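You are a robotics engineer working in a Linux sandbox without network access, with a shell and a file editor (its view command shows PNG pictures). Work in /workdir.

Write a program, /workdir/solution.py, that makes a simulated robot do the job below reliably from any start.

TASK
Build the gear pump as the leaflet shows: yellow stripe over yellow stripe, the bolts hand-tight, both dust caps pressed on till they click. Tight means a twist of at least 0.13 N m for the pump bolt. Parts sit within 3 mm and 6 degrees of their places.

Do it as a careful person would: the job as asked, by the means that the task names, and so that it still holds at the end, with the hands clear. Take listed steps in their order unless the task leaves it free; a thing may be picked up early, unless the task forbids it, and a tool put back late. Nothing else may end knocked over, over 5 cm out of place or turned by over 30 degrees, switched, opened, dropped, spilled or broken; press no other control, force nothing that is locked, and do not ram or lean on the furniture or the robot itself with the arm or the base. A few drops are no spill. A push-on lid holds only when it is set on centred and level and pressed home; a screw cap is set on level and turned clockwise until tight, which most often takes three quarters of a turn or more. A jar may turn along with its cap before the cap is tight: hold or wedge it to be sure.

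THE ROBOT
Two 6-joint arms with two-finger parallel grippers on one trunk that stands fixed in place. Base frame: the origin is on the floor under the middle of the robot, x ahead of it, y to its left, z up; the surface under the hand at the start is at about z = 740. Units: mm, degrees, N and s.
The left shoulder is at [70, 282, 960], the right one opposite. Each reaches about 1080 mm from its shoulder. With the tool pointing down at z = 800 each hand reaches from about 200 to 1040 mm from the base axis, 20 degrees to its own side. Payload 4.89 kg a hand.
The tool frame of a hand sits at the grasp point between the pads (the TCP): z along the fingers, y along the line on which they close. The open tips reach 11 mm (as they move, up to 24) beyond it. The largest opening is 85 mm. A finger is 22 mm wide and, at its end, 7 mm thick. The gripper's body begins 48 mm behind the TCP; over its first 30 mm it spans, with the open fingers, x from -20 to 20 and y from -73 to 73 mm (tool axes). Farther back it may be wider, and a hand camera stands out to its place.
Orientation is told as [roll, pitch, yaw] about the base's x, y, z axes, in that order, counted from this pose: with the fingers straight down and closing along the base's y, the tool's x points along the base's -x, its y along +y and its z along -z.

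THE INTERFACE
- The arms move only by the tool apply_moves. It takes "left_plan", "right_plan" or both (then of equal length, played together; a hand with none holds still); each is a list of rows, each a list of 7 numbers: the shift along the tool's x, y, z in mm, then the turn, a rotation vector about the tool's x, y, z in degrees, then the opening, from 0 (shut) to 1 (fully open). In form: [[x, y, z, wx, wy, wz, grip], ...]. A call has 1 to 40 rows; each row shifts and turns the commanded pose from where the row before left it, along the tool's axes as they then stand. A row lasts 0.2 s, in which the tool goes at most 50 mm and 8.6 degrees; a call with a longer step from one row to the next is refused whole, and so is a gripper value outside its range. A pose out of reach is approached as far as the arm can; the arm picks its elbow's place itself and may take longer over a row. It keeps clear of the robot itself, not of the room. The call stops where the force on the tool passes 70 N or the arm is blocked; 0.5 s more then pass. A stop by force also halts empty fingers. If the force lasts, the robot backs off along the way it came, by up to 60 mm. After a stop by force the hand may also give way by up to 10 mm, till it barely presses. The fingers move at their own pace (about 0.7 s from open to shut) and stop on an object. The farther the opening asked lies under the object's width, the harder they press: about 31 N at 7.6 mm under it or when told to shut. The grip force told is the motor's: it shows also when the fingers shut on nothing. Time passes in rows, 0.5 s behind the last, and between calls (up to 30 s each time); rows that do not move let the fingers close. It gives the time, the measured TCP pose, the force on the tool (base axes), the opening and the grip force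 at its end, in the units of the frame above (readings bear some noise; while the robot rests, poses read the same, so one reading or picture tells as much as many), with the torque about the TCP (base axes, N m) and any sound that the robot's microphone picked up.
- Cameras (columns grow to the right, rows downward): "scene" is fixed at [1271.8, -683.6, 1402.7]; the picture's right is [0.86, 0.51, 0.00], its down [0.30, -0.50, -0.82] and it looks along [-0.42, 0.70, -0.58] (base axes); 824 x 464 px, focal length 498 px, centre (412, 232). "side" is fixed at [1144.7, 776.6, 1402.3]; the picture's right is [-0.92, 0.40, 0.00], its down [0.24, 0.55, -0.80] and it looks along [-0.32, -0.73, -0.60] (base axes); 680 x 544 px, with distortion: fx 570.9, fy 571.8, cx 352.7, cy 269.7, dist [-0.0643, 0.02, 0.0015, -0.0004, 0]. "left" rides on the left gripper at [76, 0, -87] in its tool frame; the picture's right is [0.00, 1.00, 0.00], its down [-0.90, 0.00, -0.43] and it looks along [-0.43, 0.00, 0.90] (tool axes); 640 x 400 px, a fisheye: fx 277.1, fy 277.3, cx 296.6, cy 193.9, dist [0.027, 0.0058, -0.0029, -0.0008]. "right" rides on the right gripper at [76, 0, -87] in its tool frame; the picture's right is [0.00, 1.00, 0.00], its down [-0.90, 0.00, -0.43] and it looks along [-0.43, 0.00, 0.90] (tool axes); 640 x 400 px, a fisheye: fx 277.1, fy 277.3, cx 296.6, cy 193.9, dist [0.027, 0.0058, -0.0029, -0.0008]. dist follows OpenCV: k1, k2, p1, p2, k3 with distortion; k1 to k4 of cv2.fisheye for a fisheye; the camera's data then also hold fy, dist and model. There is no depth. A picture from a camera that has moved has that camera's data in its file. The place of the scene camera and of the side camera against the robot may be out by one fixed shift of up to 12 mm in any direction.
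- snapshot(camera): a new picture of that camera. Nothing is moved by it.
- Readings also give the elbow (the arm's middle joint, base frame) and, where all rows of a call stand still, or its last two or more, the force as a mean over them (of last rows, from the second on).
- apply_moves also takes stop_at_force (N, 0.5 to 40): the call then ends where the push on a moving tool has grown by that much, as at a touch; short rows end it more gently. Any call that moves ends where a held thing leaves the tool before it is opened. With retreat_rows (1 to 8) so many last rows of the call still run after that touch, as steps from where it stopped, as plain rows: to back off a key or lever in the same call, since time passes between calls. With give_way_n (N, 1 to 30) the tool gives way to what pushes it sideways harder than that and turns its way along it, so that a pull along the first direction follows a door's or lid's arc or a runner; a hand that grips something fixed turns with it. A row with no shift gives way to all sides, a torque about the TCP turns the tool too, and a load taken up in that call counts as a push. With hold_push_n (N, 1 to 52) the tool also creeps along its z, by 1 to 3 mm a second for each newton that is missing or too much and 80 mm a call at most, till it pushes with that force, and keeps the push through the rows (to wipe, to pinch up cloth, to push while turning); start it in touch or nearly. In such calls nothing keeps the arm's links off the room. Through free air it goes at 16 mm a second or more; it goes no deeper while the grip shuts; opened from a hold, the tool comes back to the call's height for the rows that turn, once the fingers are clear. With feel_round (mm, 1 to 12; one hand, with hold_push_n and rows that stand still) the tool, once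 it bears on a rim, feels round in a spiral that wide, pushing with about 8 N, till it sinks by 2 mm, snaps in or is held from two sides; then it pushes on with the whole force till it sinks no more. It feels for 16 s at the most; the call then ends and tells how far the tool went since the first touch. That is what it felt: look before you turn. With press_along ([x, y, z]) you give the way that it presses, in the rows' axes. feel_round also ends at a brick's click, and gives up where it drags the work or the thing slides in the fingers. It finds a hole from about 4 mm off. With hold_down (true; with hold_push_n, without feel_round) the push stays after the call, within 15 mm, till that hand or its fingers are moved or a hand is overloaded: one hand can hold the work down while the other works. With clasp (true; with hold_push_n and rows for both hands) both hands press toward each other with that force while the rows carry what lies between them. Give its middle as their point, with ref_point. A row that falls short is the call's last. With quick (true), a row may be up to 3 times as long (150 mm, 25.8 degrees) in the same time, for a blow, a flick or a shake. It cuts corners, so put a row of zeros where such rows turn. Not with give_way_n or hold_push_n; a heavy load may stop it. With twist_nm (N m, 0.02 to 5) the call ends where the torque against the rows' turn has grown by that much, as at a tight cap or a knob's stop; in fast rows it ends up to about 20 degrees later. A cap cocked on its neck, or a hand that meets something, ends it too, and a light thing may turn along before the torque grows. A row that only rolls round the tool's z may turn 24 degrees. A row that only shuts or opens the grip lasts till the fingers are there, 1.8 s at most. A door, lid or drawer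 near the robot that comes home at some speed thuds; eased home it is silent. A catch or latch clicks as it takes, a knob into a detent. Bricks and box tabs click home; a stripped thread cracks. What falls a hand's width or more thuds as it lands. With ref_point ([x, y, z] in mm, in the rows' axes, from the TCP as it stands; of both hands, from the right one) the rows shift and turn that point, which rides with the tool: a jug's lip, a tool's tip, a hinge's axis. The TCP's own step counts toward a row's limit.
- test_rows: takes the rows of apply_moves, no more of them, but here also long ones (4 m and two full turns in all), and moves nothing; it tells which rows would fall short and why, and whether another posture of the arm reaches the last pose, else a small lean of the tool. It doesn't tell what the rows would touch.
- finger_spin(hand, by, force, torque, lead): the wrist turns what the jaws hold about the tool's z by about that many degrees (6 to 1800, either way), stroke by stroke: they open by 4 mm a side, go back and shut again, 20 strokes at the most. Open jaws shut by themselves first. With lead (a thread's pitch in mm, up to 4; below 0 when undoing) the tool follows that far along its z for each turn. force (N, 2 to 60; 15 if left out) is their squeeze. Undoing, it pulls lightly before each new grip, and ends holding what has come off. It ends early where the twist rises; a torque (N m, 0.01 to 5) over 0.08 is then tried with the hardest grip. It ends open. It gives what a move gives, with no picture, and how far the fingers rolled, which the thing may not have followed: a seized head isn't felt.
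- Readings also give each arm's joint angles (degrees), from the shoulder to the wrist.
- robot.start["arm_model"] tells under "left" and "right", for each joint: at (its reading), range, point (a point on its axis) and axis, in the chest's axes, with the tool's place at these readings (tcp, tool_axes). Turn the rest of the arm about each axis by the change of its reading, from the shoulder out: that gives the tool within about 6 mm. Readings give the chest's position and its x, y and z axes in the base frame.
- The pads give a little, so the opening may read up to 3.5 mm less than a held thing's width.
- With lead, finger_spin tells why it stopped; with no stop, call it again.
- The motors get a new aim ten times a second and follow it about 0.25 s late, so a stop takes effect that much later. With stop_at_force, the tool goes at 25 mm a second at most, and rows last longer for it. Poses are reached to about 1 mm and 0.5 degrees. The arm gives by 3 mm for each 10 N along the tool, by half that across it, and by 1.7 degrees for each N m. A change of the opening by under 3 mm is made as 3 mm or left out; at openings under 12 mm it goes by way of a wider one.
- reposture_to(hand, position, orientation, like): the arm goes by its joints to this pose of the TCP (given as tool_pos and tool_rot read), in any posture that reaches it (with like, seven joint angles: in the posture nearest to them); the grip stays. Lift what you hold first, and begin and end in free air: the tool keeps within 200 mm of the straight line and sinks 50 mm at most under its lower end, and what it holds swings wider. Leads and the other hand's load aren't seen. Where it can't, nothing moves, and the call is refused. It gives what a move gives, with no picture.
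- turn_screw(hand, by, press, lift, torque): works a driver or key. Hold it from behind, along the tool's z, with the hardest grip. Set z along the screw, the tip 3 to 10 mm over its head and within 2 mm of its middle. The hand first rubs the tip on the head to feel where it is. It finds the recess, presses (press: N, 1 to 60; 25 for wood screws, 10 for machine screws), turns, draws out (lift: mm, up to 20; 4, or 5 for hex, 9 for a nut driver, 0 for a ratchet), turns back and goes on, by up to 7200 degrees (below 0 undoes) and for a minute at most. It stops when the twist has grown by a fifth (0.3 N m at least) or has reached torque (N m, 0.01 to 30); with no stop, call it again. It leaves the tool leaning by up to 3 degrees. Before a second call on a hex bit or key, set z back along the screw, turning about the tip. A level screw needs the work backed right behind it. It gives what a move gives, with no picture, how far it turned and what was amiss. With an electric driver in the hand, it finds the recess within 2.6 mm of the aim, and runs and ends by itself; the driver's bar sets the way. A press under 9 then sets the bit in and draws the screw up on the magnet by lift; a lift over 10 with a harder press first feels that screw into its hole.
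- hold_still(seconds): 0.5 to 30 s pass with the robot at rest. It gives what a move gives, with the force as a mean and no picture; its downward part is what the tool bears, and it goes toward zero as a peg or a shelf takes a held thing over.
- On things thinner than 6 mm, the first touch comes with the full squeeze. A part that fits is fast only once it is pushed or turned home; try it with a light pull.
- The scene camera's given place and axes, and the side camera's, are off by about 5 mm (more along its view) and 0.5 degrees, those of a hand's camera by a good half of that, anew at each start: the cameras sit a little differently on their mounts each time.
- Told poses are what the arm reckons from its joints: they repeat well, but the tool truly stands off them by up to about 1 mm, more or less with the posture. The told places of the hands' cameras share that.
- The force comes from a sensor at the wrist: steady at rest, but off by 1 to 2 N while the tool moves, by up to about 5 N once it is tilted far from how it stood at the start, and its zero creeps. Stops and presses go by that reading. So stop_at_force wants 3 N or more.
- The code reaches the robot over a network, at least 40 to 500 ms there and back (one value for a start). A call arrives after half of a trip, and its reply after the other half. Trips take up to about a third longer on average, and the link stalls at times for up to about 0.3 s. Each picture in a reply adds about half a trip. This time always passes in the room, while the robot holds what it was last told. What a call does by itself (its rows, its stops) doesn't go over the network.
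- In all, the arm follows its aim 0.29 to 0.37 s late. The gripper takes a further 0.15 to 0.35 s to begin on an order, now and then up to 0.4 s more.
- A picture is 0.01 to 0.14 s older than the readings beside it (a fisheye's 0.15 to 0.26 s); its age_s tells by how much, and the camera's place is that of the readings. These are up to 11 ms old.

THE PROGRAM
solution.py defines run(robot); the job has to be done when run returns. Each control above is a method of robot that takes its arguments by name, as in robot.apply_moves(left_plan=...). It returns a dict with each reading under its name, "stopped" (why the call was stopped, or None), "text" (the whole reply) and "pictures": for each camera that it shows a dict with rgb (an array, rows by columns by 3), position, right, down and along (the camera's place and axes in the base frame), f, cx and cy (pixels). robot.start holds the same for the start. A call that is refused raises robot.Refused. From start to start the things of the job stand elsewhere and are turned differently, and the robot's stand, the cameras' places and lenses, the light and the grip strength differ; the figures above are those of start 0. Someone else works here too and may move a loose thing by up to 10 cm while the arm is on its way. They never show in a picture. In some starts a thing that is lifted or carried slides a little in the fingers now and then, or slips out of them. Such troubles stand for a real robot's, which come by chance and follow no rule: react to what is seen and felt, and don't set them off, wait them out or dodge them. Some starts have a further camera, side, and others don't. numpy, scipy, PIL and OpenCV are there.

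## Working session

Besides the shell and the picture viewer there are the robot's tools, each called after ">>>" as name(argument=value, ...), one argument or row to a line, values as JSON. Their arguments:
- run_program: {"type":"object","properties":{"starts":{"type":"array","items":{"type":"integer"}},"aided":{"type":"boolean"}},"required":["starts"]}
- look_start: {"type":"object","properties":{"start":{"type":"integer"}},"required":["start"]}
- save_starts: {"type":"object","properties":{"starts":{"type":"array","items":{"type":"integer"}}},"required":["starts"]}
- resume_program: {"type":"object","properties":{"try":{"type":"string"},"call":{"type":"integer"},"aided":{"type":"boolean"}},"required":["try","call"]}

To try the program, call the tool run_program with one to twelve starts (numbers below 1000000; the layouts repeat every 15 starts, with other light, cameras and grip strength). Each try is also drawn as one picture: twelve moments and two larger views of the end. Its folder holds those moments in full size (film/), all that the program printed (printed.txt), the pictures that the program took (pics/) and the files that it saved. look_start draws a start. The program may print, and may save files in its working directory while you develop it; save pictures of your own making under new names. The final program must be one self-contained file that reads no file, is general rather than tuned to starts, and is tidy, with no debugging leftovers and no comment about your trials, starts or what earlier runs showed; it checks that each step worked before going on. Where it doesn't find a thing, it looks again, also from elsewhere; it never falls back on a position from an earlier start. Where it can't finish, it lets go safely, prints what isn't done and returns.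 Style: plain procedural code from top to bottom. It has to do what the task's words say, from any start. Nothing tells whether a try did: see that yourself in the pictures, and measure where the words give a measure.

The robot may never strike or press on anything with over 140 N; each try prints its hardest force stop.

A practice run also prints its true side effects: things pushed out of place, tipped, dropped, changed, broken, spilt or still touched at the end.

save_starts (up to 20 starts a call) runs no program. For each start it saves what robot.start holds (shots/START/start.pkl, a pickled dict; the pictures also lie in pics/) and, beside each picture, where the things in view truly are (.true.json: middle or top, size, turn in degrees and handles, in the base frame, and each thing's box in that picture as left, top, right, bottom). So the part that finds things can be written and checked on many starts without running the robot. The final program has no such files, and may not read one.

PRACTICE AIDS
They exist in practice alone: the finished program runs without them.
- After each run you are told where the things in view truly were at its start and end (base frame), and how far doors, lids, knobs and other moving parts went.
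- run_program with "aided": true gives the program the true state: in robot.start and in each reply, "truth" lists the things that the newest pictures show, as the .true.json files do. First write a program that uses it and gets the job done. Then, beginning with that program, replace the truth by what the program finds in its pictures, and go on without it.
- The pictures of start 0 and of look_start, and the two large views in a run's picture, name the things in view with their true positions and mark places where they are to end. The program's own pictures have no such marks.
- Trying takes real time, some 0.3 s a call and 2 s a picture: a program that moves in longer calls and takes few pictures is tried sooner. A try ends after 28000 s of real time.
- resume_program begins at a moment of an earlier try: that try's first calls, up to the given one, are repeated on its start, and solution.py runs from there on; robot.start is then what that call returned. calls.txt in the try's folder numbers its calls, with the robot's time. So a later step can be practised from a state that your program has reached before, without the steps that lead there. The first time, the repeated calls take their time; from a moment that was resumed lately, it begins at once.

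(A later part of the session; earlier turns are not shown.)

View /workdir/runs/035_start101/film.png

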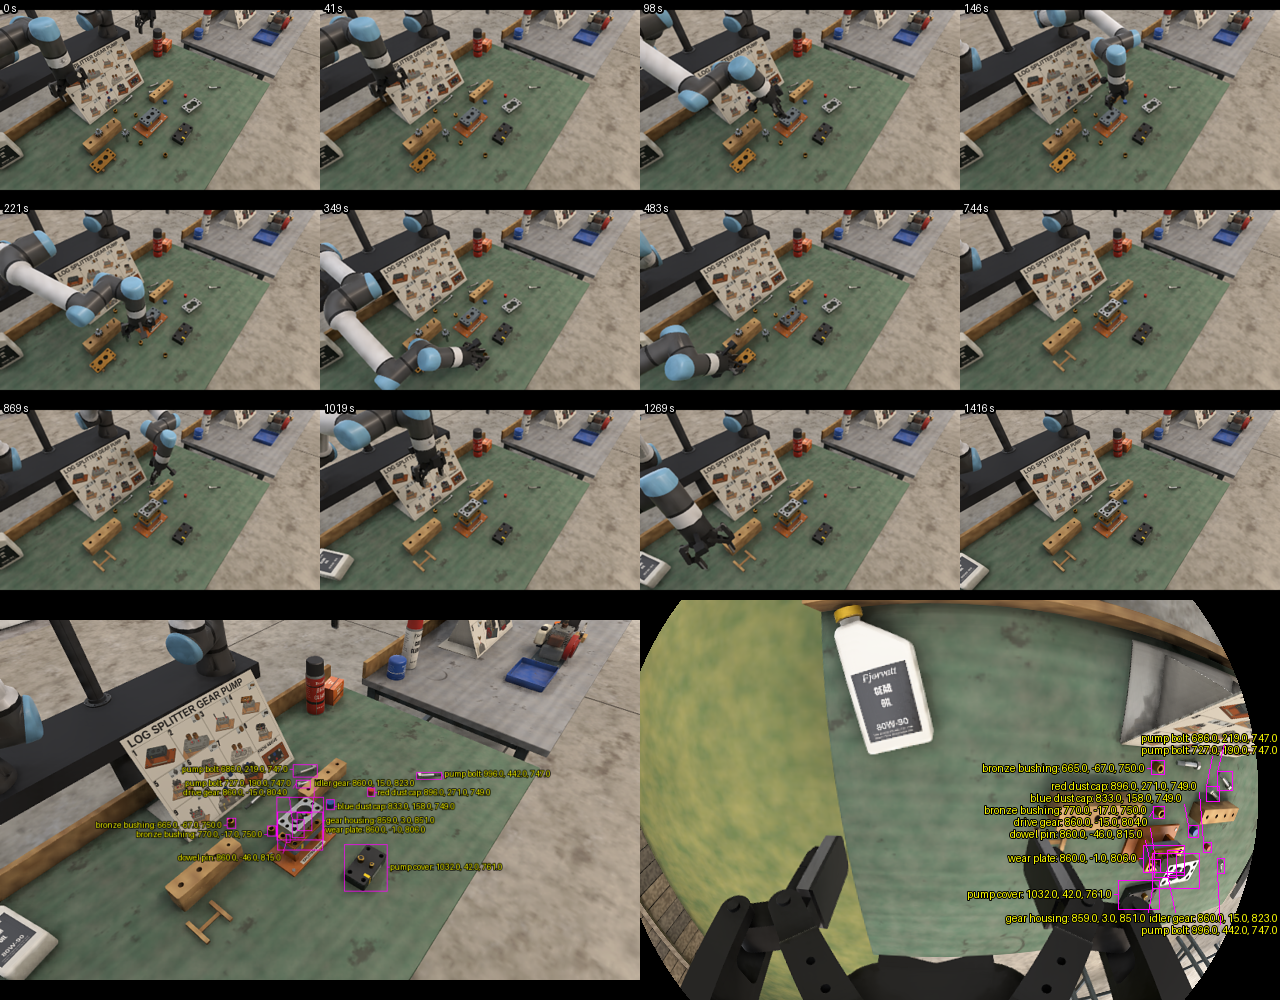

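```bash
cd /workdir && cat dev.json && ls && wc -l src/*.py
```

```text
{"inject":{"all":0,"wear plate":1,"housing":1,"cover":1},"again":3,"near":95,"from":[4,7,7,10,10],"stop":11}
build.py
data
dev.json
old
pics
runs
shots
solution.py
src
src_027
src_030
src_031
src_032
src_034
start0
tools
view
    24 src/00_head.py
    83 src/05_kit.py
   162 src/10_geometry.py
   177 src/15_arm.py
   170 src/20_motion.py
   166 src/30_camera.py
   117 src/35_finding.py
   356 src/40_survey.py
   387 src/50_grips.py
   352 src/60_handling.py
   178 src/70_run.py
  2172 total
```

```bash
cd /workdir && cat src/40_survey.py
```

```text
# ---------------------------------------------------------------- mapping the bench

def named(*kinds):
    return [thing for thing in world["things"] if thing["kind"] in kinds]


def fitted_part(step):
    return next((thing for thing in world["things"] if thing["fitted"] == step), None)


def survey():
    """Views of the whole bench from high above it, from other places each time."""
    inward, world["surveys"] = 20 * (world["surveys"] % 3), world["surveys"] + 1
    tour = [(560, 500, 1060, 0, 0), (420, 435, 1060, 0, 0), (660, 140, 1060, 0, 0), (800, 140, 1040, 0, 0), (830, 420, 1040, 0, 0),
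            (850, 400, 1030, 12, 90), (900, 380, 1000, 25, 160), (870, 150, 1000, 25, 170)]
    views = []
    for (hand, side), (x, y, z, lean, yaw) in itertools.product(SIDE.items(), tour):
        travel(hand, frame((x - inward, side * (y - inward), z + inward / 2), (0, -lean, 0)) @ pointing(-side * yaw, 0))
        views.append(look(hand))
    return views


def stands_over(thing, point, piece=0, margin=0.0):
    """Whether a point lies over one of a level thing's pieces."""
    local, piece = carry(inverse(thing["pose"]), point), thing["pieces"][piece]
    return (abs(local - piece["middle"])[:2] < piece["half"][:2] + margin).all()


def make_rest(way="upright", floor=BENCH, on=None):
    """A way to rest at some height: on the bench, on another thing, or sunk into a hole of that."""
    return {"way": way, "floor": floor, "on": on, "sunk": top_of(on) - floor if on else 0.0}


def candidate(kind, rest, pose, score):
    """A thing as it was matched; what lies on the bench may rest on the base's foot plate."""
    if rest["floor"] == BENCH and kind in COUNTS:
        ends = carry(pose, [(0, 0, 3), (0, 0, 0.85 * height_of(kind))])
        low, high = (FOOT_PLATE * any(stands_over(base, end, 1) for base in named("base")) for end in ends)
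        pose = raised(turned(pose, np.degrees((high - low) / length(ends[1] - ends[0])) * np.cross(pose[:3, 2], UP), ends[0]), low)
    return dict(make_thing(kind, pose), score=score, **rest)


def ruled_out(thing):
    return any((other["kind"], other["way"]) == (thing["kind"], thing["way"]) and length(middle_of(other) - middle_of(thing)) < 6
               for other in world["ruled out"])


def can_be(thing, neighbours):
    """Whether a thing could rest so: well on its support, not inside another, and not where the fingers found nothing."""
    axis = carry(thing["pose"], thing["middle"] + np.linspace(0.1, 0.45, 5)[:, None] * height_of(thing["kind"]) * UP)
    low, high = world["bench"]
    return (((axis[:, :2] > low + 30) & (axis[:, :2] < high - 30)).all() and distance_to(neighbours, axis).min() > 0
            and (not thing["on"] or stands_over(thing["on"], middle_of(thing), 0, -16 if thing["sunk"] else 2))
            and not any(stands_over(other, axis[0], 0, 30) for other in named("clutter"))
            and not any(stands_over(other, axis[0]) for other in named("leaflet foot")) and not ruled_out(thing))


def add_found(chart, kind, rest):
    """Adds the best matches to the map, till the kit's count is reached, and takes them out of the chart."""
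    found = []
    for score, pose in matches(chart, kind, rest["way"], rest["floor"]):
        thing = candidate(kind, rest, pose, score)
        if len(named(kind)) < COUNTS.get(kind, 1) and can_be(thing, world["things"]):
            world["things"].append(thing)
            found.append(thing)
    blank_out(chart, found)
    return found


def carve(views, places):
    """Steps of boxes, the lowest first, that enclose what stands on these places: it ends where a view shows the mat behind."""
    chart, pieces = make_chart(views, places.min(0) - 10, places.max(0) + 10, 2), []
    layers = [ndimage.binary_opening(layer(chart, "no mat", BENCH + z) > 0.6, iterations=2) for z in range(6, 250, 6)]
    tops = 6 * np.cumprod(layers, 0).sum(0)
    low, high = np.full(2, np.inf), np.full(2, -np.inf)
    for z in range(tops.max(), 0, -6):
        solid = chart["places"][tops >= z]
        if ((solid < low) | (solid > high)).any():
            low, high = np.minimum(low, solid.min(0)), np.maximum(high, solid.max(0))
            pieces.insert(0, slab(None, *(high - low), 0, z + 3, 1, (low + high) / 2))
    return pieces


def add_clutter(chart, views):
    """Whatever else covers a good patch of the mat is an obstacle."""
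    seen = sum(weight for _, weight in laid_views(chart, BENCH + 2)) > 0.05
    places = np.dstack([chart["places"], np.full(seen.shape, BENCH + 2)])
    low, high = world["bench"]
    unknown = seen & (layer(chart, "mat", BENCH + 2) < 0.35) & (distance_to(world["things"], places) > 20)
    unknown &= ((chart["places"] > low + 10) & (chart["places"] < high - 10)).all(-1)
    patches, count = ndimage.label(ndimage.binary_opening(unknown, np.ones((7, 7))))
    for index in range(1, count + 1):
        pieces = carve(views, chart["places"][patches == index])
        world["things"] += [make_thing("clutter", flat(0, 0, BENCH), pieces)] if pieces else []


def map_large_things(views):
    """Begins the map anew with the bench and room for a rail along its edges, the leaflet, the base, the racks, the plates and the clutter."""
    coarse = make_chart(views, (380, -820), (1320, 820), 6)
    patches = ndimage.label(ndimage.binary_opening(layer(coarse, "mat", BENCH + 2) > 0.4, iterations=2))[0]
    mat = coarse["places"][patches == 1 + np.argmax(np.bincount(patches.ravel(), minlength=2)[1:])]
    if len(mat) < 1000:
        raise Trouble("the bench is not to be seen")
    low, high = world["bench"] = np.percentile(mat, (0.5, 99.5), axis=0)
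    world["things"] = [make_thing("rail", flat(x, 0, BENCH), [slab(None, 70, 1800, 0, 88)]) for x in (low[0] - 45, high[0] + 45)]
    for foot in add_found(coarse, "leaflet foot", make_rest()):
        if (world["bench"].mean(0) - foot["pose"][:2, 3]) @ foot["pose"][:2, 1] > 0:
            foot["pose"] = foot["pose"] @ flat(0, 0, 0, 180)
        leaflet = make_thing("leaflet", foot["pose"] @ frame(*LEAFLET_ON_FOOT))
        world["things"].append(leaflet)
        leaflet["pose"] = fit_resting(leaflet, views, [], 4, spans=(6, 4, 3, 2))[0]
        leaflet["home"], foot["pose"] = leaflet["pose"][:3, 3], leaflet["pose"] @ inverse(frame(*LEAFLET_ON_FOOT))
    chart = make_chart(views, *world["bench"], 2.5)
    blank_out(chart, world["things"])
    for kind in ("base", "low rack", "tall rack", *PLATES):
        for thing in add_found(chart, kind, make_rest(floor=BENCH + SHELVES.get(kind, 0))):
            thing["pose"] = fit_resting(thing, views, others(thing), 5)[0]
    for plate in named("wear plate"):
        world["things"].append(make_thing("plate stand", raised(plate["pose"], -SHELVES["wear plate"])))
    if not named("base"):
        raise Trouble("the pump's base is not to be seen")
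    blank_out(coarse, world["things"])
    add_clutter(coarse, views)


def map_small_things(views):
    """Adds the small parts, as they stand in the rack or on the bench."""
    for rack in named("tall rack"):
        chart = make_chart(views, middle_of(rack)[:2] - 115, middle_of(rack)[:2] + 115, 1.5)
        for kind in ("idler gear", "dowel"):
            add_found(chart, kind, make_rest("upright", BENCH + SHELVES[kind], rack))
    chart = make_chart(views, *world["bench"], 2.5)
    blank_out(chart, world["things"])
    for kind in ("red cap", "blue cap", "bushing", "bolt", "drive gear"):
        for thing in add_found(chart, kind, make_rest("lying" if kind == "bolt" else "upright")):
            thing["pose"] = fit_resting(thing, views, others(thing), 2, spans=(3, 2, 1.5))[0]


# ---------------------------------------------------------------- calibration

def varied_poses(hand, point, count):
    """Tool poses that show a point from sides, heights and parts of the picture as unlike as can be."""
    settings = np.array(list(itertools.product(range(0, 360, 30), (-30, -12, 0, 25), (-45, 0, 45), (62, 90, 135))), float)
    poses = np.array([shifted(pointing(yaw, tilt), point) @ frame((-10, aside, -far)) for yaw, tilt, aside, far in settings])
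    able = strain(hand, poses, 85, obstacles(hand)) < 1.5
    if able.sum() < count:
        raise Trouble("the pump's base is out of reach")
    settings, poses = settings[able], poses[able]
    traits = np.c_[poses[:, :3, 0], 2 * poses[:, :2, 2], settings[:, 2] / 90, settings[:, 3] / 70]
    chosen = [0]
    while len(chosen) < count:
        chosen.append(np.argmax(length(traits[:, None] - traits[chosen]).min(1)))
    return sorted(poses[chosen], key=lambda pose: joints_for(hand, pose)[5])


def fit_mount(base, views):
    """Fits the camera's seat on the hand and the base's pose together. Gives how well they suit, and both."""
    mount, pose = np.eye(4), base["pose"]

    def scene(numbers):
        seat = mount @ frame(numbers[:3], numbers[3:6])
        return [(dict(view, mount=seat), pose @ flat(*numbers[6:])) for view in views]

    for spread, spans in ((6, (14, 10, 7, 5)), (4, (5, 4, 3, 2, 1.5, 1.5))):
        numbers, share = fit_edges(base, scene, [spread] * 3 + [0.4] * 3 + [spread, spread, 1, 2], spans)
        view, pose = scene(numbers)[0]
        mount = view["mount"]
    return share, mount, pose


def stripe_evidence(pose, views):
    """Above 0 where the views show the yellow stripe on the front of a base with this pose."""
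    points = carry(pose, [(STRIPE_X + x, -29, z) for x in (-2, 0, 2) for z in (48, 52, 56)])
    total = 0.0
    for view in views:
        pixels, facing = project(view, points), unit(eye_of(view) - points[4]) @ -pose[:3, 1]
        total += max(facing - 0.12, 0) * (sample(view["free"], pixels) * (likeness(sample(view["rgb"], pixels), "yellow") - 0.1)).mean()
    return total


def calibrate():
    """Each hand looks at the base from many sides, to learn where its camera sits and where the pump stands."""
    base, views = named("base")[0], []
    for hand in ("right", "left"):
        own = []
        for pose in varied_poses(hand, carry(base["pose"], (0, 0, 62)), 8):
            travel(hand, pose)
            own.append(look(hand))
        fits = [fit_mount(dict(base, pose=shifted(base["pose"], shift)), own) for shift in [0 * UP, *ring(8, 5)]]
        share, world["mount"][hand], world["pump"][hand] = max(fits, key=lambda one: one[0])
        log("calibrated", hand, world["mount"][hand][:3, 3], turn_of(world["mount"][hand]), world["pump"][hand][:3, 3], yaw_of(world["pump"][hand]), share)  # DEV
        if share < 0.7:
            raise Trouble("the cameras could not be calibrated")
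        base["pose"], views = world["pump"][hand], views + own
    half_turn = flat(0, 0, 0, 180)
    log("stripe", stripe_evidence(base["pose"], views), stripe_evidence(base["pose"] @ half_turn, views))  # DEV
    if stripe_evidence(base["pose"] @ half_turn, views) > stripe_evidence(base["pose"], views):
        world["pump"] = {hand: pose @ half_turn for hand, pose in world["pump"].items()}


def learn_the_bench():
    """Maps the bench roughly, calibrates the cameras, and maps it again. Gives True when that has worked."""
    world["things"] = [make_thing("unknown", flat(850, 0, BENCH), [slab(None, 800, 1600, 0, 215)])]
    views = survey()
    map_large_things(views)
    world["things"].append(make_thing("unknown", flat(850, 0, BENCH), [slab(None, 800, 1600, 0, 100)]))
    calibrate()
    for rack in named("tall rack"):
        views += [view for x in (-45, 45) for view in looks_at(carry(rack["pose"], (x, 0, 70)), 110, 1)]
    map_large_things(views)
    named("base")[0]["pose"] = world["pump"]["left"]
    map_small_things(views)
    return True


# ---------------------------------------------------------------- looking closely

def stands_out(kind, on):
    colours = PIECES[kind][0]["colour"], on["pieces"][0]["colour"] or "wood"
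    return length(np.subtract(*(COLOURS[colour] for colour in colours))) > 0.42


def rests_of(kind):
    """All the ways in which a loose part may rest."""
    ways = ["upright"] + ["lying"] * (kind not in PLATES) + ["upside down"] * (kind in CAPS)
    tops = named("base", "tall rack", "low rack", "plate stand", *PLATES)
    tops += [make_thing("foot plate", base["pose"], base["pieces"][1:2]) for base in named("base")]
    rests = [make_rest(way) for way in ways]
    rests += [make_rest(way, top_of(on), on) for on in tops for way in ways if stands_out(kind, on)]
    return rests + [make_rest("upright", BENCH + SHELVES[kind], rack) for rack in named("tall rack") if kind in SHELVES and kind not in PLATES]


def judge(guess, views, neighbours, **freedom):
    """Fits a resting part to the views, and notes how well its colours and its outline then suit them."""
    pose, share = fit_resting(guess, views, neighbours, **freedom)
    colours = evidence(dict(guess, pose=pose), views, neighbours)
    if guess["sunk"] and PIECES[guess["kind"]][0]["colour"] == "grey":
        colours = max(colours, 0.25)
    if share * colours > 0.1: log("      guess", guess["kind"], guess["way"], guess["floor"], np.round(carry(pose, guess["middle"]), 1), "%.0f" % yaw_of(pose @ inverse(resting(guess["kind"], guess["way"]))), "ev %.2f share %.2f" % (colours, share))  # DEV
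    return dict(guess, pose=pose, share=share, merit=share * colours)


def let_lean(guess, views, neighbours):
    """The guess itself or, where that suits the views clearly better, the same part leaning on something."""
    skin, best, fixed = skin_of(guess["kind"]), guess, [other for other in neighbours if other["kind"] not in COUNTS or other["fitted"]]
    turns = np.outer((0, 11, -11), np.cross(UP, guess["pose"][:3, 2])) if guess["way"] == "lying" else [0 * UP, *ring(11, 4, yaw_of(guess["pose"]))]
    for turn in turns if guess["way"] == "lying" or guess["kind"] in PLATES and not guess["fitted"] else []:
        pose = turned(guess["pose"], turn, middle_of(guess))
        pose = raised(pose, guess["floor"] - carry(pose, skin)[:, 2].min())
        leaning = judge(dict(guess, pose=pose), views, neighbours, lift=3.0, spans=(8, 5, 3, 2, 1.5))
        points = carry(leaning["pose"], skin)
        depth = -min(points[:, 2].min() - BENCH, distance_to(fixed, points).min(), 0)
        differs = abs(points - carry(guess["pose"], skin))[:, 2].max() > 3
        if differs and depth < 2.5 and leaning["share"] > guess["share"] + 0.08 and leaning["merit"] > best["merit"]:
            best = dict(leaning, pose=raised(leaning["pose"], depth))
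    return best


def seated_guesses(kind):
    """A part of this kind in each seat of the pump that is due for one and empty."""
    steps = itertools.takewhile(lambda step: step[0] == kind, world["steps"])
    return [dict(make_thing(kind, seat_pose(world["busy"], step)), way="upright", floor=BENCH + step[1][2], on=None,
                 sunk=step[2] - step[1][2], score=0.0, fitted=step) for step in steps if not fitted_part(step)]


def guesses_for(kind, rests, views, middle, reach, neighbours):
    """Where within reach of a place the views may show a part of this kind, the likeliest first."""
    guesses = []
    for (floor, _), alike in itertools.groupby(rests, lambda rest: (rest["floor"], id(rest["on"]))):
        alike, low, high = list(alike), middle[:2] - reach, middle[:2] + reach
        if alike[0]["on"]:
            corners = carry(alike[0]["on"]["pose"], alike[0]["on"]["corners"])[:, :2]
            low, high = np.maximum(low, corners.min(0) - 40), np.minimum(high, corners.max(0) + 40)
        if (high - low).min() < 50:
            continue
        chart = make_chart(views, low, high, 1.5 if (high - low).max() < 300 else 2.5)
        blank_out(chart, [other for other in neighbours if top_of(other) > floor + alike[0]["sunk"] + 1])
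        for rest in alike:
            found = [candidate(kind, rest, pose, score) for score, pose in matches(chart, kind, rest["way"], floor)]
            found = [guess for guess in found if can_be(guess, neighbours)][:2 if rest["on"] else 5]
            if rest["way"] == "lying" or kind == "cover":
                found += [dict(guess, pose=end_for_end(guess)) for guess in found]
            guesses += [judge(guess, views, neighbours) for guess in found]
    return sorted(guesses, key=lambda guess: -guess["merit"])


def all_guesses(kind, views, middle, reach):
    """The same for every way to rest, in the pump too."""
    seated = [judge(guess, views, world["things"], spread=0.7) for guess in seated_guesses(kind)
              if (abs(middle_of(guess)[:2] - middle[:2]) < reach).all() and not ruled_out(guess)]
    neighbours = [other for other in world["things"] if kind not in PLATES or other["fitted"] or other["kind"] not in SMALL]
    return seated + [guess for guess in guesses_for(kind, rests_of(kind), views, middle, reach, neighbours)
                     if all(length(middle_of(guess) - middle_of(other)) > 4 for other in seated)]


def spot(thing, view):
    """Follows a part in a close view, also where it has been pushed aside. Gives whether it shows."""
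    neighbours, middle = others(thing), middle_of(thing)
    best = judge(thing, [view], neighbours)
    if not thing["on"]:
        for guess in guesses_for(thing["kind"], [make_rest(thing["way"], thing["floor"])], [view], middle, 130, neighbours)[:1]:
            rival = guess["share"] > best["share"] or length(middle_of(guess) - middle) > 25
            best = guess if rival and guess["merit"] > max(1.2 * best["merit"], 0.17) else best
    shows = best["merit"] > 0.12 or best["share"] > 0.8
    keep_view(view, best, best["pose"], "spot" if shows else "lost")  # DEV
    if shows:
        thing["pose"] = best["pose"]
    return shows


def likeliest(guesses):
    return sorted(guesses, key=lambda guess: -guess["merit"] - 0.3 * guess["score"] + 0.06 * bool(guess["on"]))


def best_guess(first, views):
    """What close views make of the place of a first guess."""
    guesses = likeliest(all_guesses(first["kind"], views, middle_of(first), 70))[:4]
    guesses += [] if first["fitted"] else [judge(first, views, world["things"])]
    return max((let_lean(guess, views, world["things"]) for guess in guesses), key=lambda guess: guess["merit"], default=first)


def confirm(guesses, count, least):
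    """Looks at so many of the likeliest places from three sides each, and maps the part where it shows best. Gives it, or None."""
    places, finds = [], []
    for guess in likeliest(guesses):
        place = middle_of(guess)
        if len(places) < count and all(length(place - other) > 30 for other in places) and all(find["merit"] < 0.16 for find in finds):
            places.append(place)
            views = looks_at(place, 90, 3)
            best = best_guess(guess, views)
            for i, view in enumerate(views): keep_view(view, best, best["pose"], "found%d" % i)  # DEV
            log("   found", best["kind"], best["way"], best["floor"], middle_of(best), "axis", best["pose"][:3, 2], "merit %.2f share %.2f" % (best["merit"], best["share"]), bool(best["fitted"]), true_near(best))  # DEV
            finds += [dict(best, confirmed=True)] if best["merit"] > least and best["share"] > 0.42 else []
    found = max(finds, key=lambda find: find["merit"], default=None)
    world["things"] += [found] if found else []
    return found


def search_everywhere(kind):
    """Looks for a part all over the bench, from other places each time. Gives it, or None."""
    places = [(x, y, BENCH) for y in (-300, 0, 300) for x in (720, 960)] + ring(60, 5)[world["surveys"] % 5]
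    views = survey() + [view for place in places for view in looks_at(place, 200, 1)]
    middle = world["bench"].mean(0)
    found = confirm(all_guesses(kind, views, middle, world["bench"][1] - middle), 6, 0.08)
    if not found:
        world["ruled out"] = []
    return found


def search_near(thing):
    """Takes a part off the map, and looks for it round its last place, then farther off. Gives it, or None."""
    kind, middle = thing["kind"], middle_of(thing)
    world["things"] = others(thing)
    return confirm(all_guesses(kind, looks_at(middle, 200, 3), middle, 260), 3, 0.16) or search_everywhere(kind)
```

```bash
cd /workdir && echo '{}' > dev.json && cat src/00_head.py src/05_kit.py src/10_geometry.py
```

```text
"""Builds the gear pump as its leaflet shows. Units: mm, degrees, N.

The hands' cameras map the bench and are calibrated on the pump's base. Each part is then
looked at closely, gripped, set down and gripped anew where reach asks for it, worked into
its place under a light push, and checked by touch.
"""
import functools
import itertools

import cv2
import numpy as np
from scipy import ndimage
from scipy.spatial.transform import Rotation

BENCH = 740.0
SIDE = {"left": 1, "right": -1}
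DOWN = np.diag([-1.0, 1.0, -1.0, 1.0])
UP = np.array([0.0, 0.0, 1.0])

world = {}


class Trouble(Exception):
    """Something that another attempt may get over."""


# ---------------------------------------------------------------- the kit

# Logarithms of red over green, blue over green and brightness, each relative to the bench mat.
COLOURS = {"mat": (0, 0, 0), "orange": (0.61, -0.2, 0), "slate": (0.08, 0.23, 0.2), "wood": (0.38, -0.2, 0.2),
           "bronze": (0.5, -0.62, 0.1), "steel": (0.16, 0.15, 0.5), "grey": (0.14, 0.17, 0.1),
           "black": (0.16, 0.15, -0.4), "yellow": (0.33, -0.8, 0.4),
           "red": (1.15, 0.06, 0), "blue": (-0.24, 0.72, 0)}


def slab(colour, size_x, size_y, low, high, corner=4.0, at=(0, 0), edged=True):
    """A box with rounded upright edges; edged says that its outline shows well in pictures."""
    return {"colour": colour, "middle": np.array([*at, (low + high) / 2]), "corner": corner, "edged": edged,
            "half": np.array([size_x, size_y, high - low]) / 2, "chamfer": 0.0}


def rod(colour, diameter, low, high, at=(0, 0), edged=True, chamfer=0.0):
    return dict(slab(colour, diameter, diameter, low, high, diameter / 2, at, edged), chamfer=chamfer)


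def pair(x, radius):
    return [(-x, 0, radius), (x, 0, radius)]


BORE_X, DOWEL_X, PORT_Y = 15.5, 46.0, 15.0
BOLT_PLACES = [(-42, -19), (42, 19), (42, -19), (-42, 19)]
BOLT_HOLES = [(x, y, 5.6) for x, y in BOLT_PLACES]
STRIPE_X = -27.5
FOOT_PLATE = 8.0
LEAFLET_ON_FOOT = ((0, -9, 137), (60, 0, 0))

# Each shape stands on z = 0 as in the finished pump; the holes are in its first piece, a cap's from below.
PIECES = {
    "leaflet": [slab(None, 420, 305, -1.5, 1.5, 1)],
    "leaflet foot": [slab("no mat", 420, 190, 0, 6, 1)],
    "base": [slab("slate", 108, 58, 42, 62), slab("orange", 170, 100, 0, FOOT_PLATE, 2, edged=False),
             *(slab(None, 14, 58, FOOT_PLATE, 42, 1, (x, 0), False) for x in (-46, 46)),
             *(slab(None, 90, 10, 7, FOOT_PLATE, 1, (0, y), False) for y in (-40, 40))],
    "tall rack": [slab("wood", 190, 50, 0, 60)],
    "low rack": [slab("wood", 180, 40, 0, 45)],
    "plate stand": [slab(None, 96, 72, 0, 8.5)],
    "wear plate": [slab("bronze", 108, 58, 0, 8)],
    "housing": [slab("steel", 108, 58, 0, 22)],
    "cover": [slab("black", 108, 58, 0, 28), slab("yellow", 8, 17, 27, 28.2, 0.5, (STRIPE_X, -20.5)),
              rod(None, 15.5, 28, 42, (0, PORT_Y)), rod(None, 10.5, 28, 42, (0, -PORT_Y))],
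    "drive gear": [rod("grey", 12, 0, 100, chamfer=1.0), rod("grey", 36, 56, 78, edged=False)],
    "idler gear": [rod("grey", 12, 0, 62, chamfer=1.0), rod("grey", 36, 18, 40, edged=False)],
    "dowel": [rod("grey", 8, 0, 50, chamfer=1.0)],
    "bushing": [rod("bronze", 20, 0, 20, chamfer=0.4)],
    "bolt": [rod("steel", 10, 21, 65), rod("grey", 9, 0, 21), rod("steel", 20, 65, 67), rod("steel", 17, 67, 76)],
    "red cap": [rod("red", 18, 0, 18, chamfer=0.7)],
    "blue cap": [rod("blue", 23, 0, 18, chamfer=0.7)],
}
HOLES = {
    "base": pair(BORE_X, 10.3) + pair(DOWEL_X, 4.2) + BOLT_HOLES,
    "wear plate": pair(BORE_X, 10.7) + pair(DOWEL_X, 4.4) + BOLT_HOLES,
    "housing": pair(BORE_X, 18.7) + pair(DOWEL_X, 4.4) + BOLT_HOLES,
    "cover": BOLT_HOLES,
    "bushing": [(0, 0, 6.5)],
    "red cap": [(0, 0, 6.0)],
    "blue cap": [(0, 0, 8.5)],
}
SHELVES = {"wear plate": 9, "idler gear": 42, "dowel": 34}
PLATES, CAPS = ("wear plate", "housing", "cover"), ("red cap", "blue cap")
COUNTS = {"wear plate": 1, "housing": 1, "cover": 1, "idler gear": 1, "drive gear": 1, "dowel": 2,
          "bushing": 4, "red cap": 1, "blue cap": 1, "bolt": 4}
SMALL = [kind for kind in COUNTS if kind not in PLATES]

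# The leaflet's steps: the part, the place of its foot in the base's frame, and the height at which it first meets a guide.
STEPS = ([("bushing", (x, 0, 50), 62) for x in (-BORE_X, BORE_X)]
         + [("dowel", (x, 0, 50), 62) for x in (-DOWEL_X, DOWEL_X)]
         + [("wear plate", (0, 0, 62), 100), ("idler gear", (BORE_X, 0, 52), 70), ("drive gear", (-BORE_X, 0, 14), 70),
            ("housing", (0, 0, 70), 114)]
         + [("bushing", (x, 0, 92), 114) for x in (-BORE_X, BORE_X)]
         + [("cover", (0, 0, 92.7), 114)]
         + [("bolt", (x, y, 62), 121) for x, y in BOLT_PLACES]
         + [("red cap", (0, -PORT_Y, 122), 135), ("blue cap", (0, PORT_Y, 122), 135)])
BOLT_TRAVEL = 6.0

# The width by which an upright part is held, and how far down it the fingertips may reach.
HOLDS = {"bushing": (20, 8), "dowel": (8, 30), "idler gear": (12, 44), "drive gear": (12, 82), "bolt": (18, 68.5),
         "red cap": (18, 6), "blue cap": (23, 6), "wear plate": (58, 1), "housing": (58, 4), "cover": (58, 8)}


# ---------------------------------------------------------------- poses and solids

def frame(position=(0, 0, 0), turn=(0, 0, 0)):
    """A 4 x 4 pose from a position and a rotation vector."""
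    pose = np.eye(4)
    pose[:3, :3] = cv2.Rodrigues(np.radians(np.array(turn, float)))[0]
    pose[:3, 3] = position
    return pose


def flat(x, y, z, yaw=0.0):
    return frame((x, y, z), (0, 0, yaw))


def pointing(yaw, tilt):
    """The tool pointing down, its fingers swung by tilt away from its camera's side."""
    return flat(0, 0, 0, yaw) @ frame(turn=(0, -tilt, 0)) @ DOWN


def inverse(pose):
    return np.linalg.inv(pose)


def carry(pose, points):
    return np.asarray(points, float) @ pose[:3, :3].T + pose[:3, 3]


def shifted(pose, shift):
    moved = pose.copy()
    moved[..., :3, 3] += shift
    return moved


def raised(pose, height):
    return shifted(pose, (0, 0, height))


def turned(pose, turn, about):
    """The pose after a turn, given in the base's axes, about a point."""
    return frame(about, turn) @ shifted(pose, -np.asarray(about))


def turn_of(pose):
    return np.degrees(Rotation.from_matrix(pose[..., :3, :3]).as_rotvec())


def yaw_of(pose):
    return np.degrees(np.arctan2(pose[1, 0], pose[0, 0]))


def length(vector):
    return np.sqrt(np.einsum("...i,...i", vector, vector))


def unit(vector):
    return vector / (length(vector)[..., None] + 1e-12)


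def ring(radius, count, start=0.0):
    angles = np.radians(start + np.arange(count) * 360 / count)
    return radius * np.stack([np.cos(angles), np.sin(angles), 0 * angles], 1)


def gap(a, b):
    """Distance and angle between two poses."""
    return length(a[..., :3, 3] - b[..., :3, 3]), length(turn_of(inverse(a) @ b))


def between(a, b, step, turn_step=7.0):
    """Poses along the straight way from a to b, without a and with b."""
    distance, angle = gap(a, b)
    count = int(max(1, np.ceil(distance / step), np.ceil(angle / turn_step)))
    turn, shift = turn_of(inverse(a) @ b), b[:3, 3] - a[:3, 3]
    return [shifted(a @ frame(turn=turn * share), shift * share) for share in np.arange(1, count + 1) / count]


def make_thing(kind, pose, pieces=None):
    pieces = pieces or PIECES[kind]
    low = np.min([piece["middle"] - piece["half"] for piece in pieces], 0)
    high = np.max([piece["middle"] + piece["half"] for piece in pieces], 0)
    return {"kind": kind, "pose": pose, "pieces": pieces, "fitted": False, "middle": (low + high) / 2,
            "corners": np.array(list(itertools.product(*zip(low, high))))}


def middle_of(thing):
    return carry(thing["pose"], thing["middle"])


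def end_for_end(thing):
    """The thing's pose after a half turn about the vertical through its middle."""
    return turned(thing["pose"], 180 * UP, middle_of(thing))


def top_of(thing):
    """The height of the upper face of a level thing's first piece."""
    body = thing["pieces"][0]
    return carry(thing["pose"], body["middle"])[2] + body["half"][2]


def height_of(kind):
    return max(piece["middle"][2] + piece["half"][2] for piece in PIECES[kind])


def others(*things):
    return [thing for thing in world["things"] if not any(thing is one for one in things)]


def piece_distance(piece, points):
    over = abs(points - piece["middle"]) - piece["half"]
    x, y, z = over[..., 0] + piece["corner"], over[..., 1] + piece["corner"], over[..., 2]
    side = np.hypot(np.maximum(x, 0), np.maximum(y, 0)) + np.minimum(np.maximum(x, y), 0) - piece["corner"]
    return np.hypot(np.maximum(side, 0), np.maximum(z, 0)) + np.minimum(np.maximum(side, z), 0)


def distance_to(things, points, far=90.0):
    """Each point's distance to the nearest of these things, below 0 inside."""
    nearest = np.full(points.shape[:-1], far)
    for thing in things:
        corners = carry(thing["pose"], thing["corners"])
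        near = np.ones(nearest.shape, bool)
        for axis, (low, high) in enumerate(zip(corners.min(0) - far, corners.max(0) + far)):
            near &= (points[..., axis] > low) & (points[..., axis] < high)
        if near.any():
            local = carry(inverse(thing["pose"]), points[near])
            nearest[near] = np.min([nearest[near]] + [piece_distance(piece, local) for piece in thing["pieces"]], 0)
    return nearest


def rim_of(piece, spacing):
    """Points round a piece at the height of its middle, with the way outward at each."""
    corner, (x, y) = piece["corner"], piece["half"][:2] - piece["corner"]
    points, outward = [], []
    for quarter, centre in enumerate(np.array([(x, y, 0), (-x, y, 0), (-x, -y, 0), (x, -y, 0)])):
        count = int(np.ceil(2.5 * corner / spacing))
        ways = ring(1, 4 * count, 45 / count)[quarter * count:(quarter + 1) * count]
        side, reach = ring(1, 4)[quarter], (y, x)[quarter % 2]
        steps = int(np.ceil(2 * reach / spacing))
        back = (np.arange(steps)[:, None] + 0.5) * 2 * reach / max(steps, 1) * np.cross(side, UP)
        points += [centre + corner * side + back, centre + corner * ways]
        outward += [np.tile(side, (len(back), 1)), ways]
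    return piece["middle"] + np.vstack(points), np.vstack(outward)


def skin_of(kind):
    """Points on a part's sides and underside, in its own frame."""
    points = []
    for piece in PIECES[kind]:
        rim, half = rim_of(piece, 14)[0], piece["half"][2] * UP
        points += [rim + share * half for share in np.linspace(-1, 1, 2 + int(half[2] / 8))]
        points += [piece["middle"] + share * (rim - piece["middle"]) - half for share in (0.2, 0.6) if piece["half"][0] > 12]
    return np.vstack(points)


def resting(kind, way):
    """How a thing rests on a level surface at z = 0."""
    if way == "lying" and kind == "bolt":
        return frame((-38, 0, 4.6), (0, 85.2, 0))
    if way == "lying":
        return frame((-height_of(kind) / 2, 0, max(piece["half"][0] for piece in PIECES[kind])), (0, 90, 0))
    return frame((0, 0, height_of(kind)), (180, 0, 0)) if way == "upside down" else np.eye(4)
```

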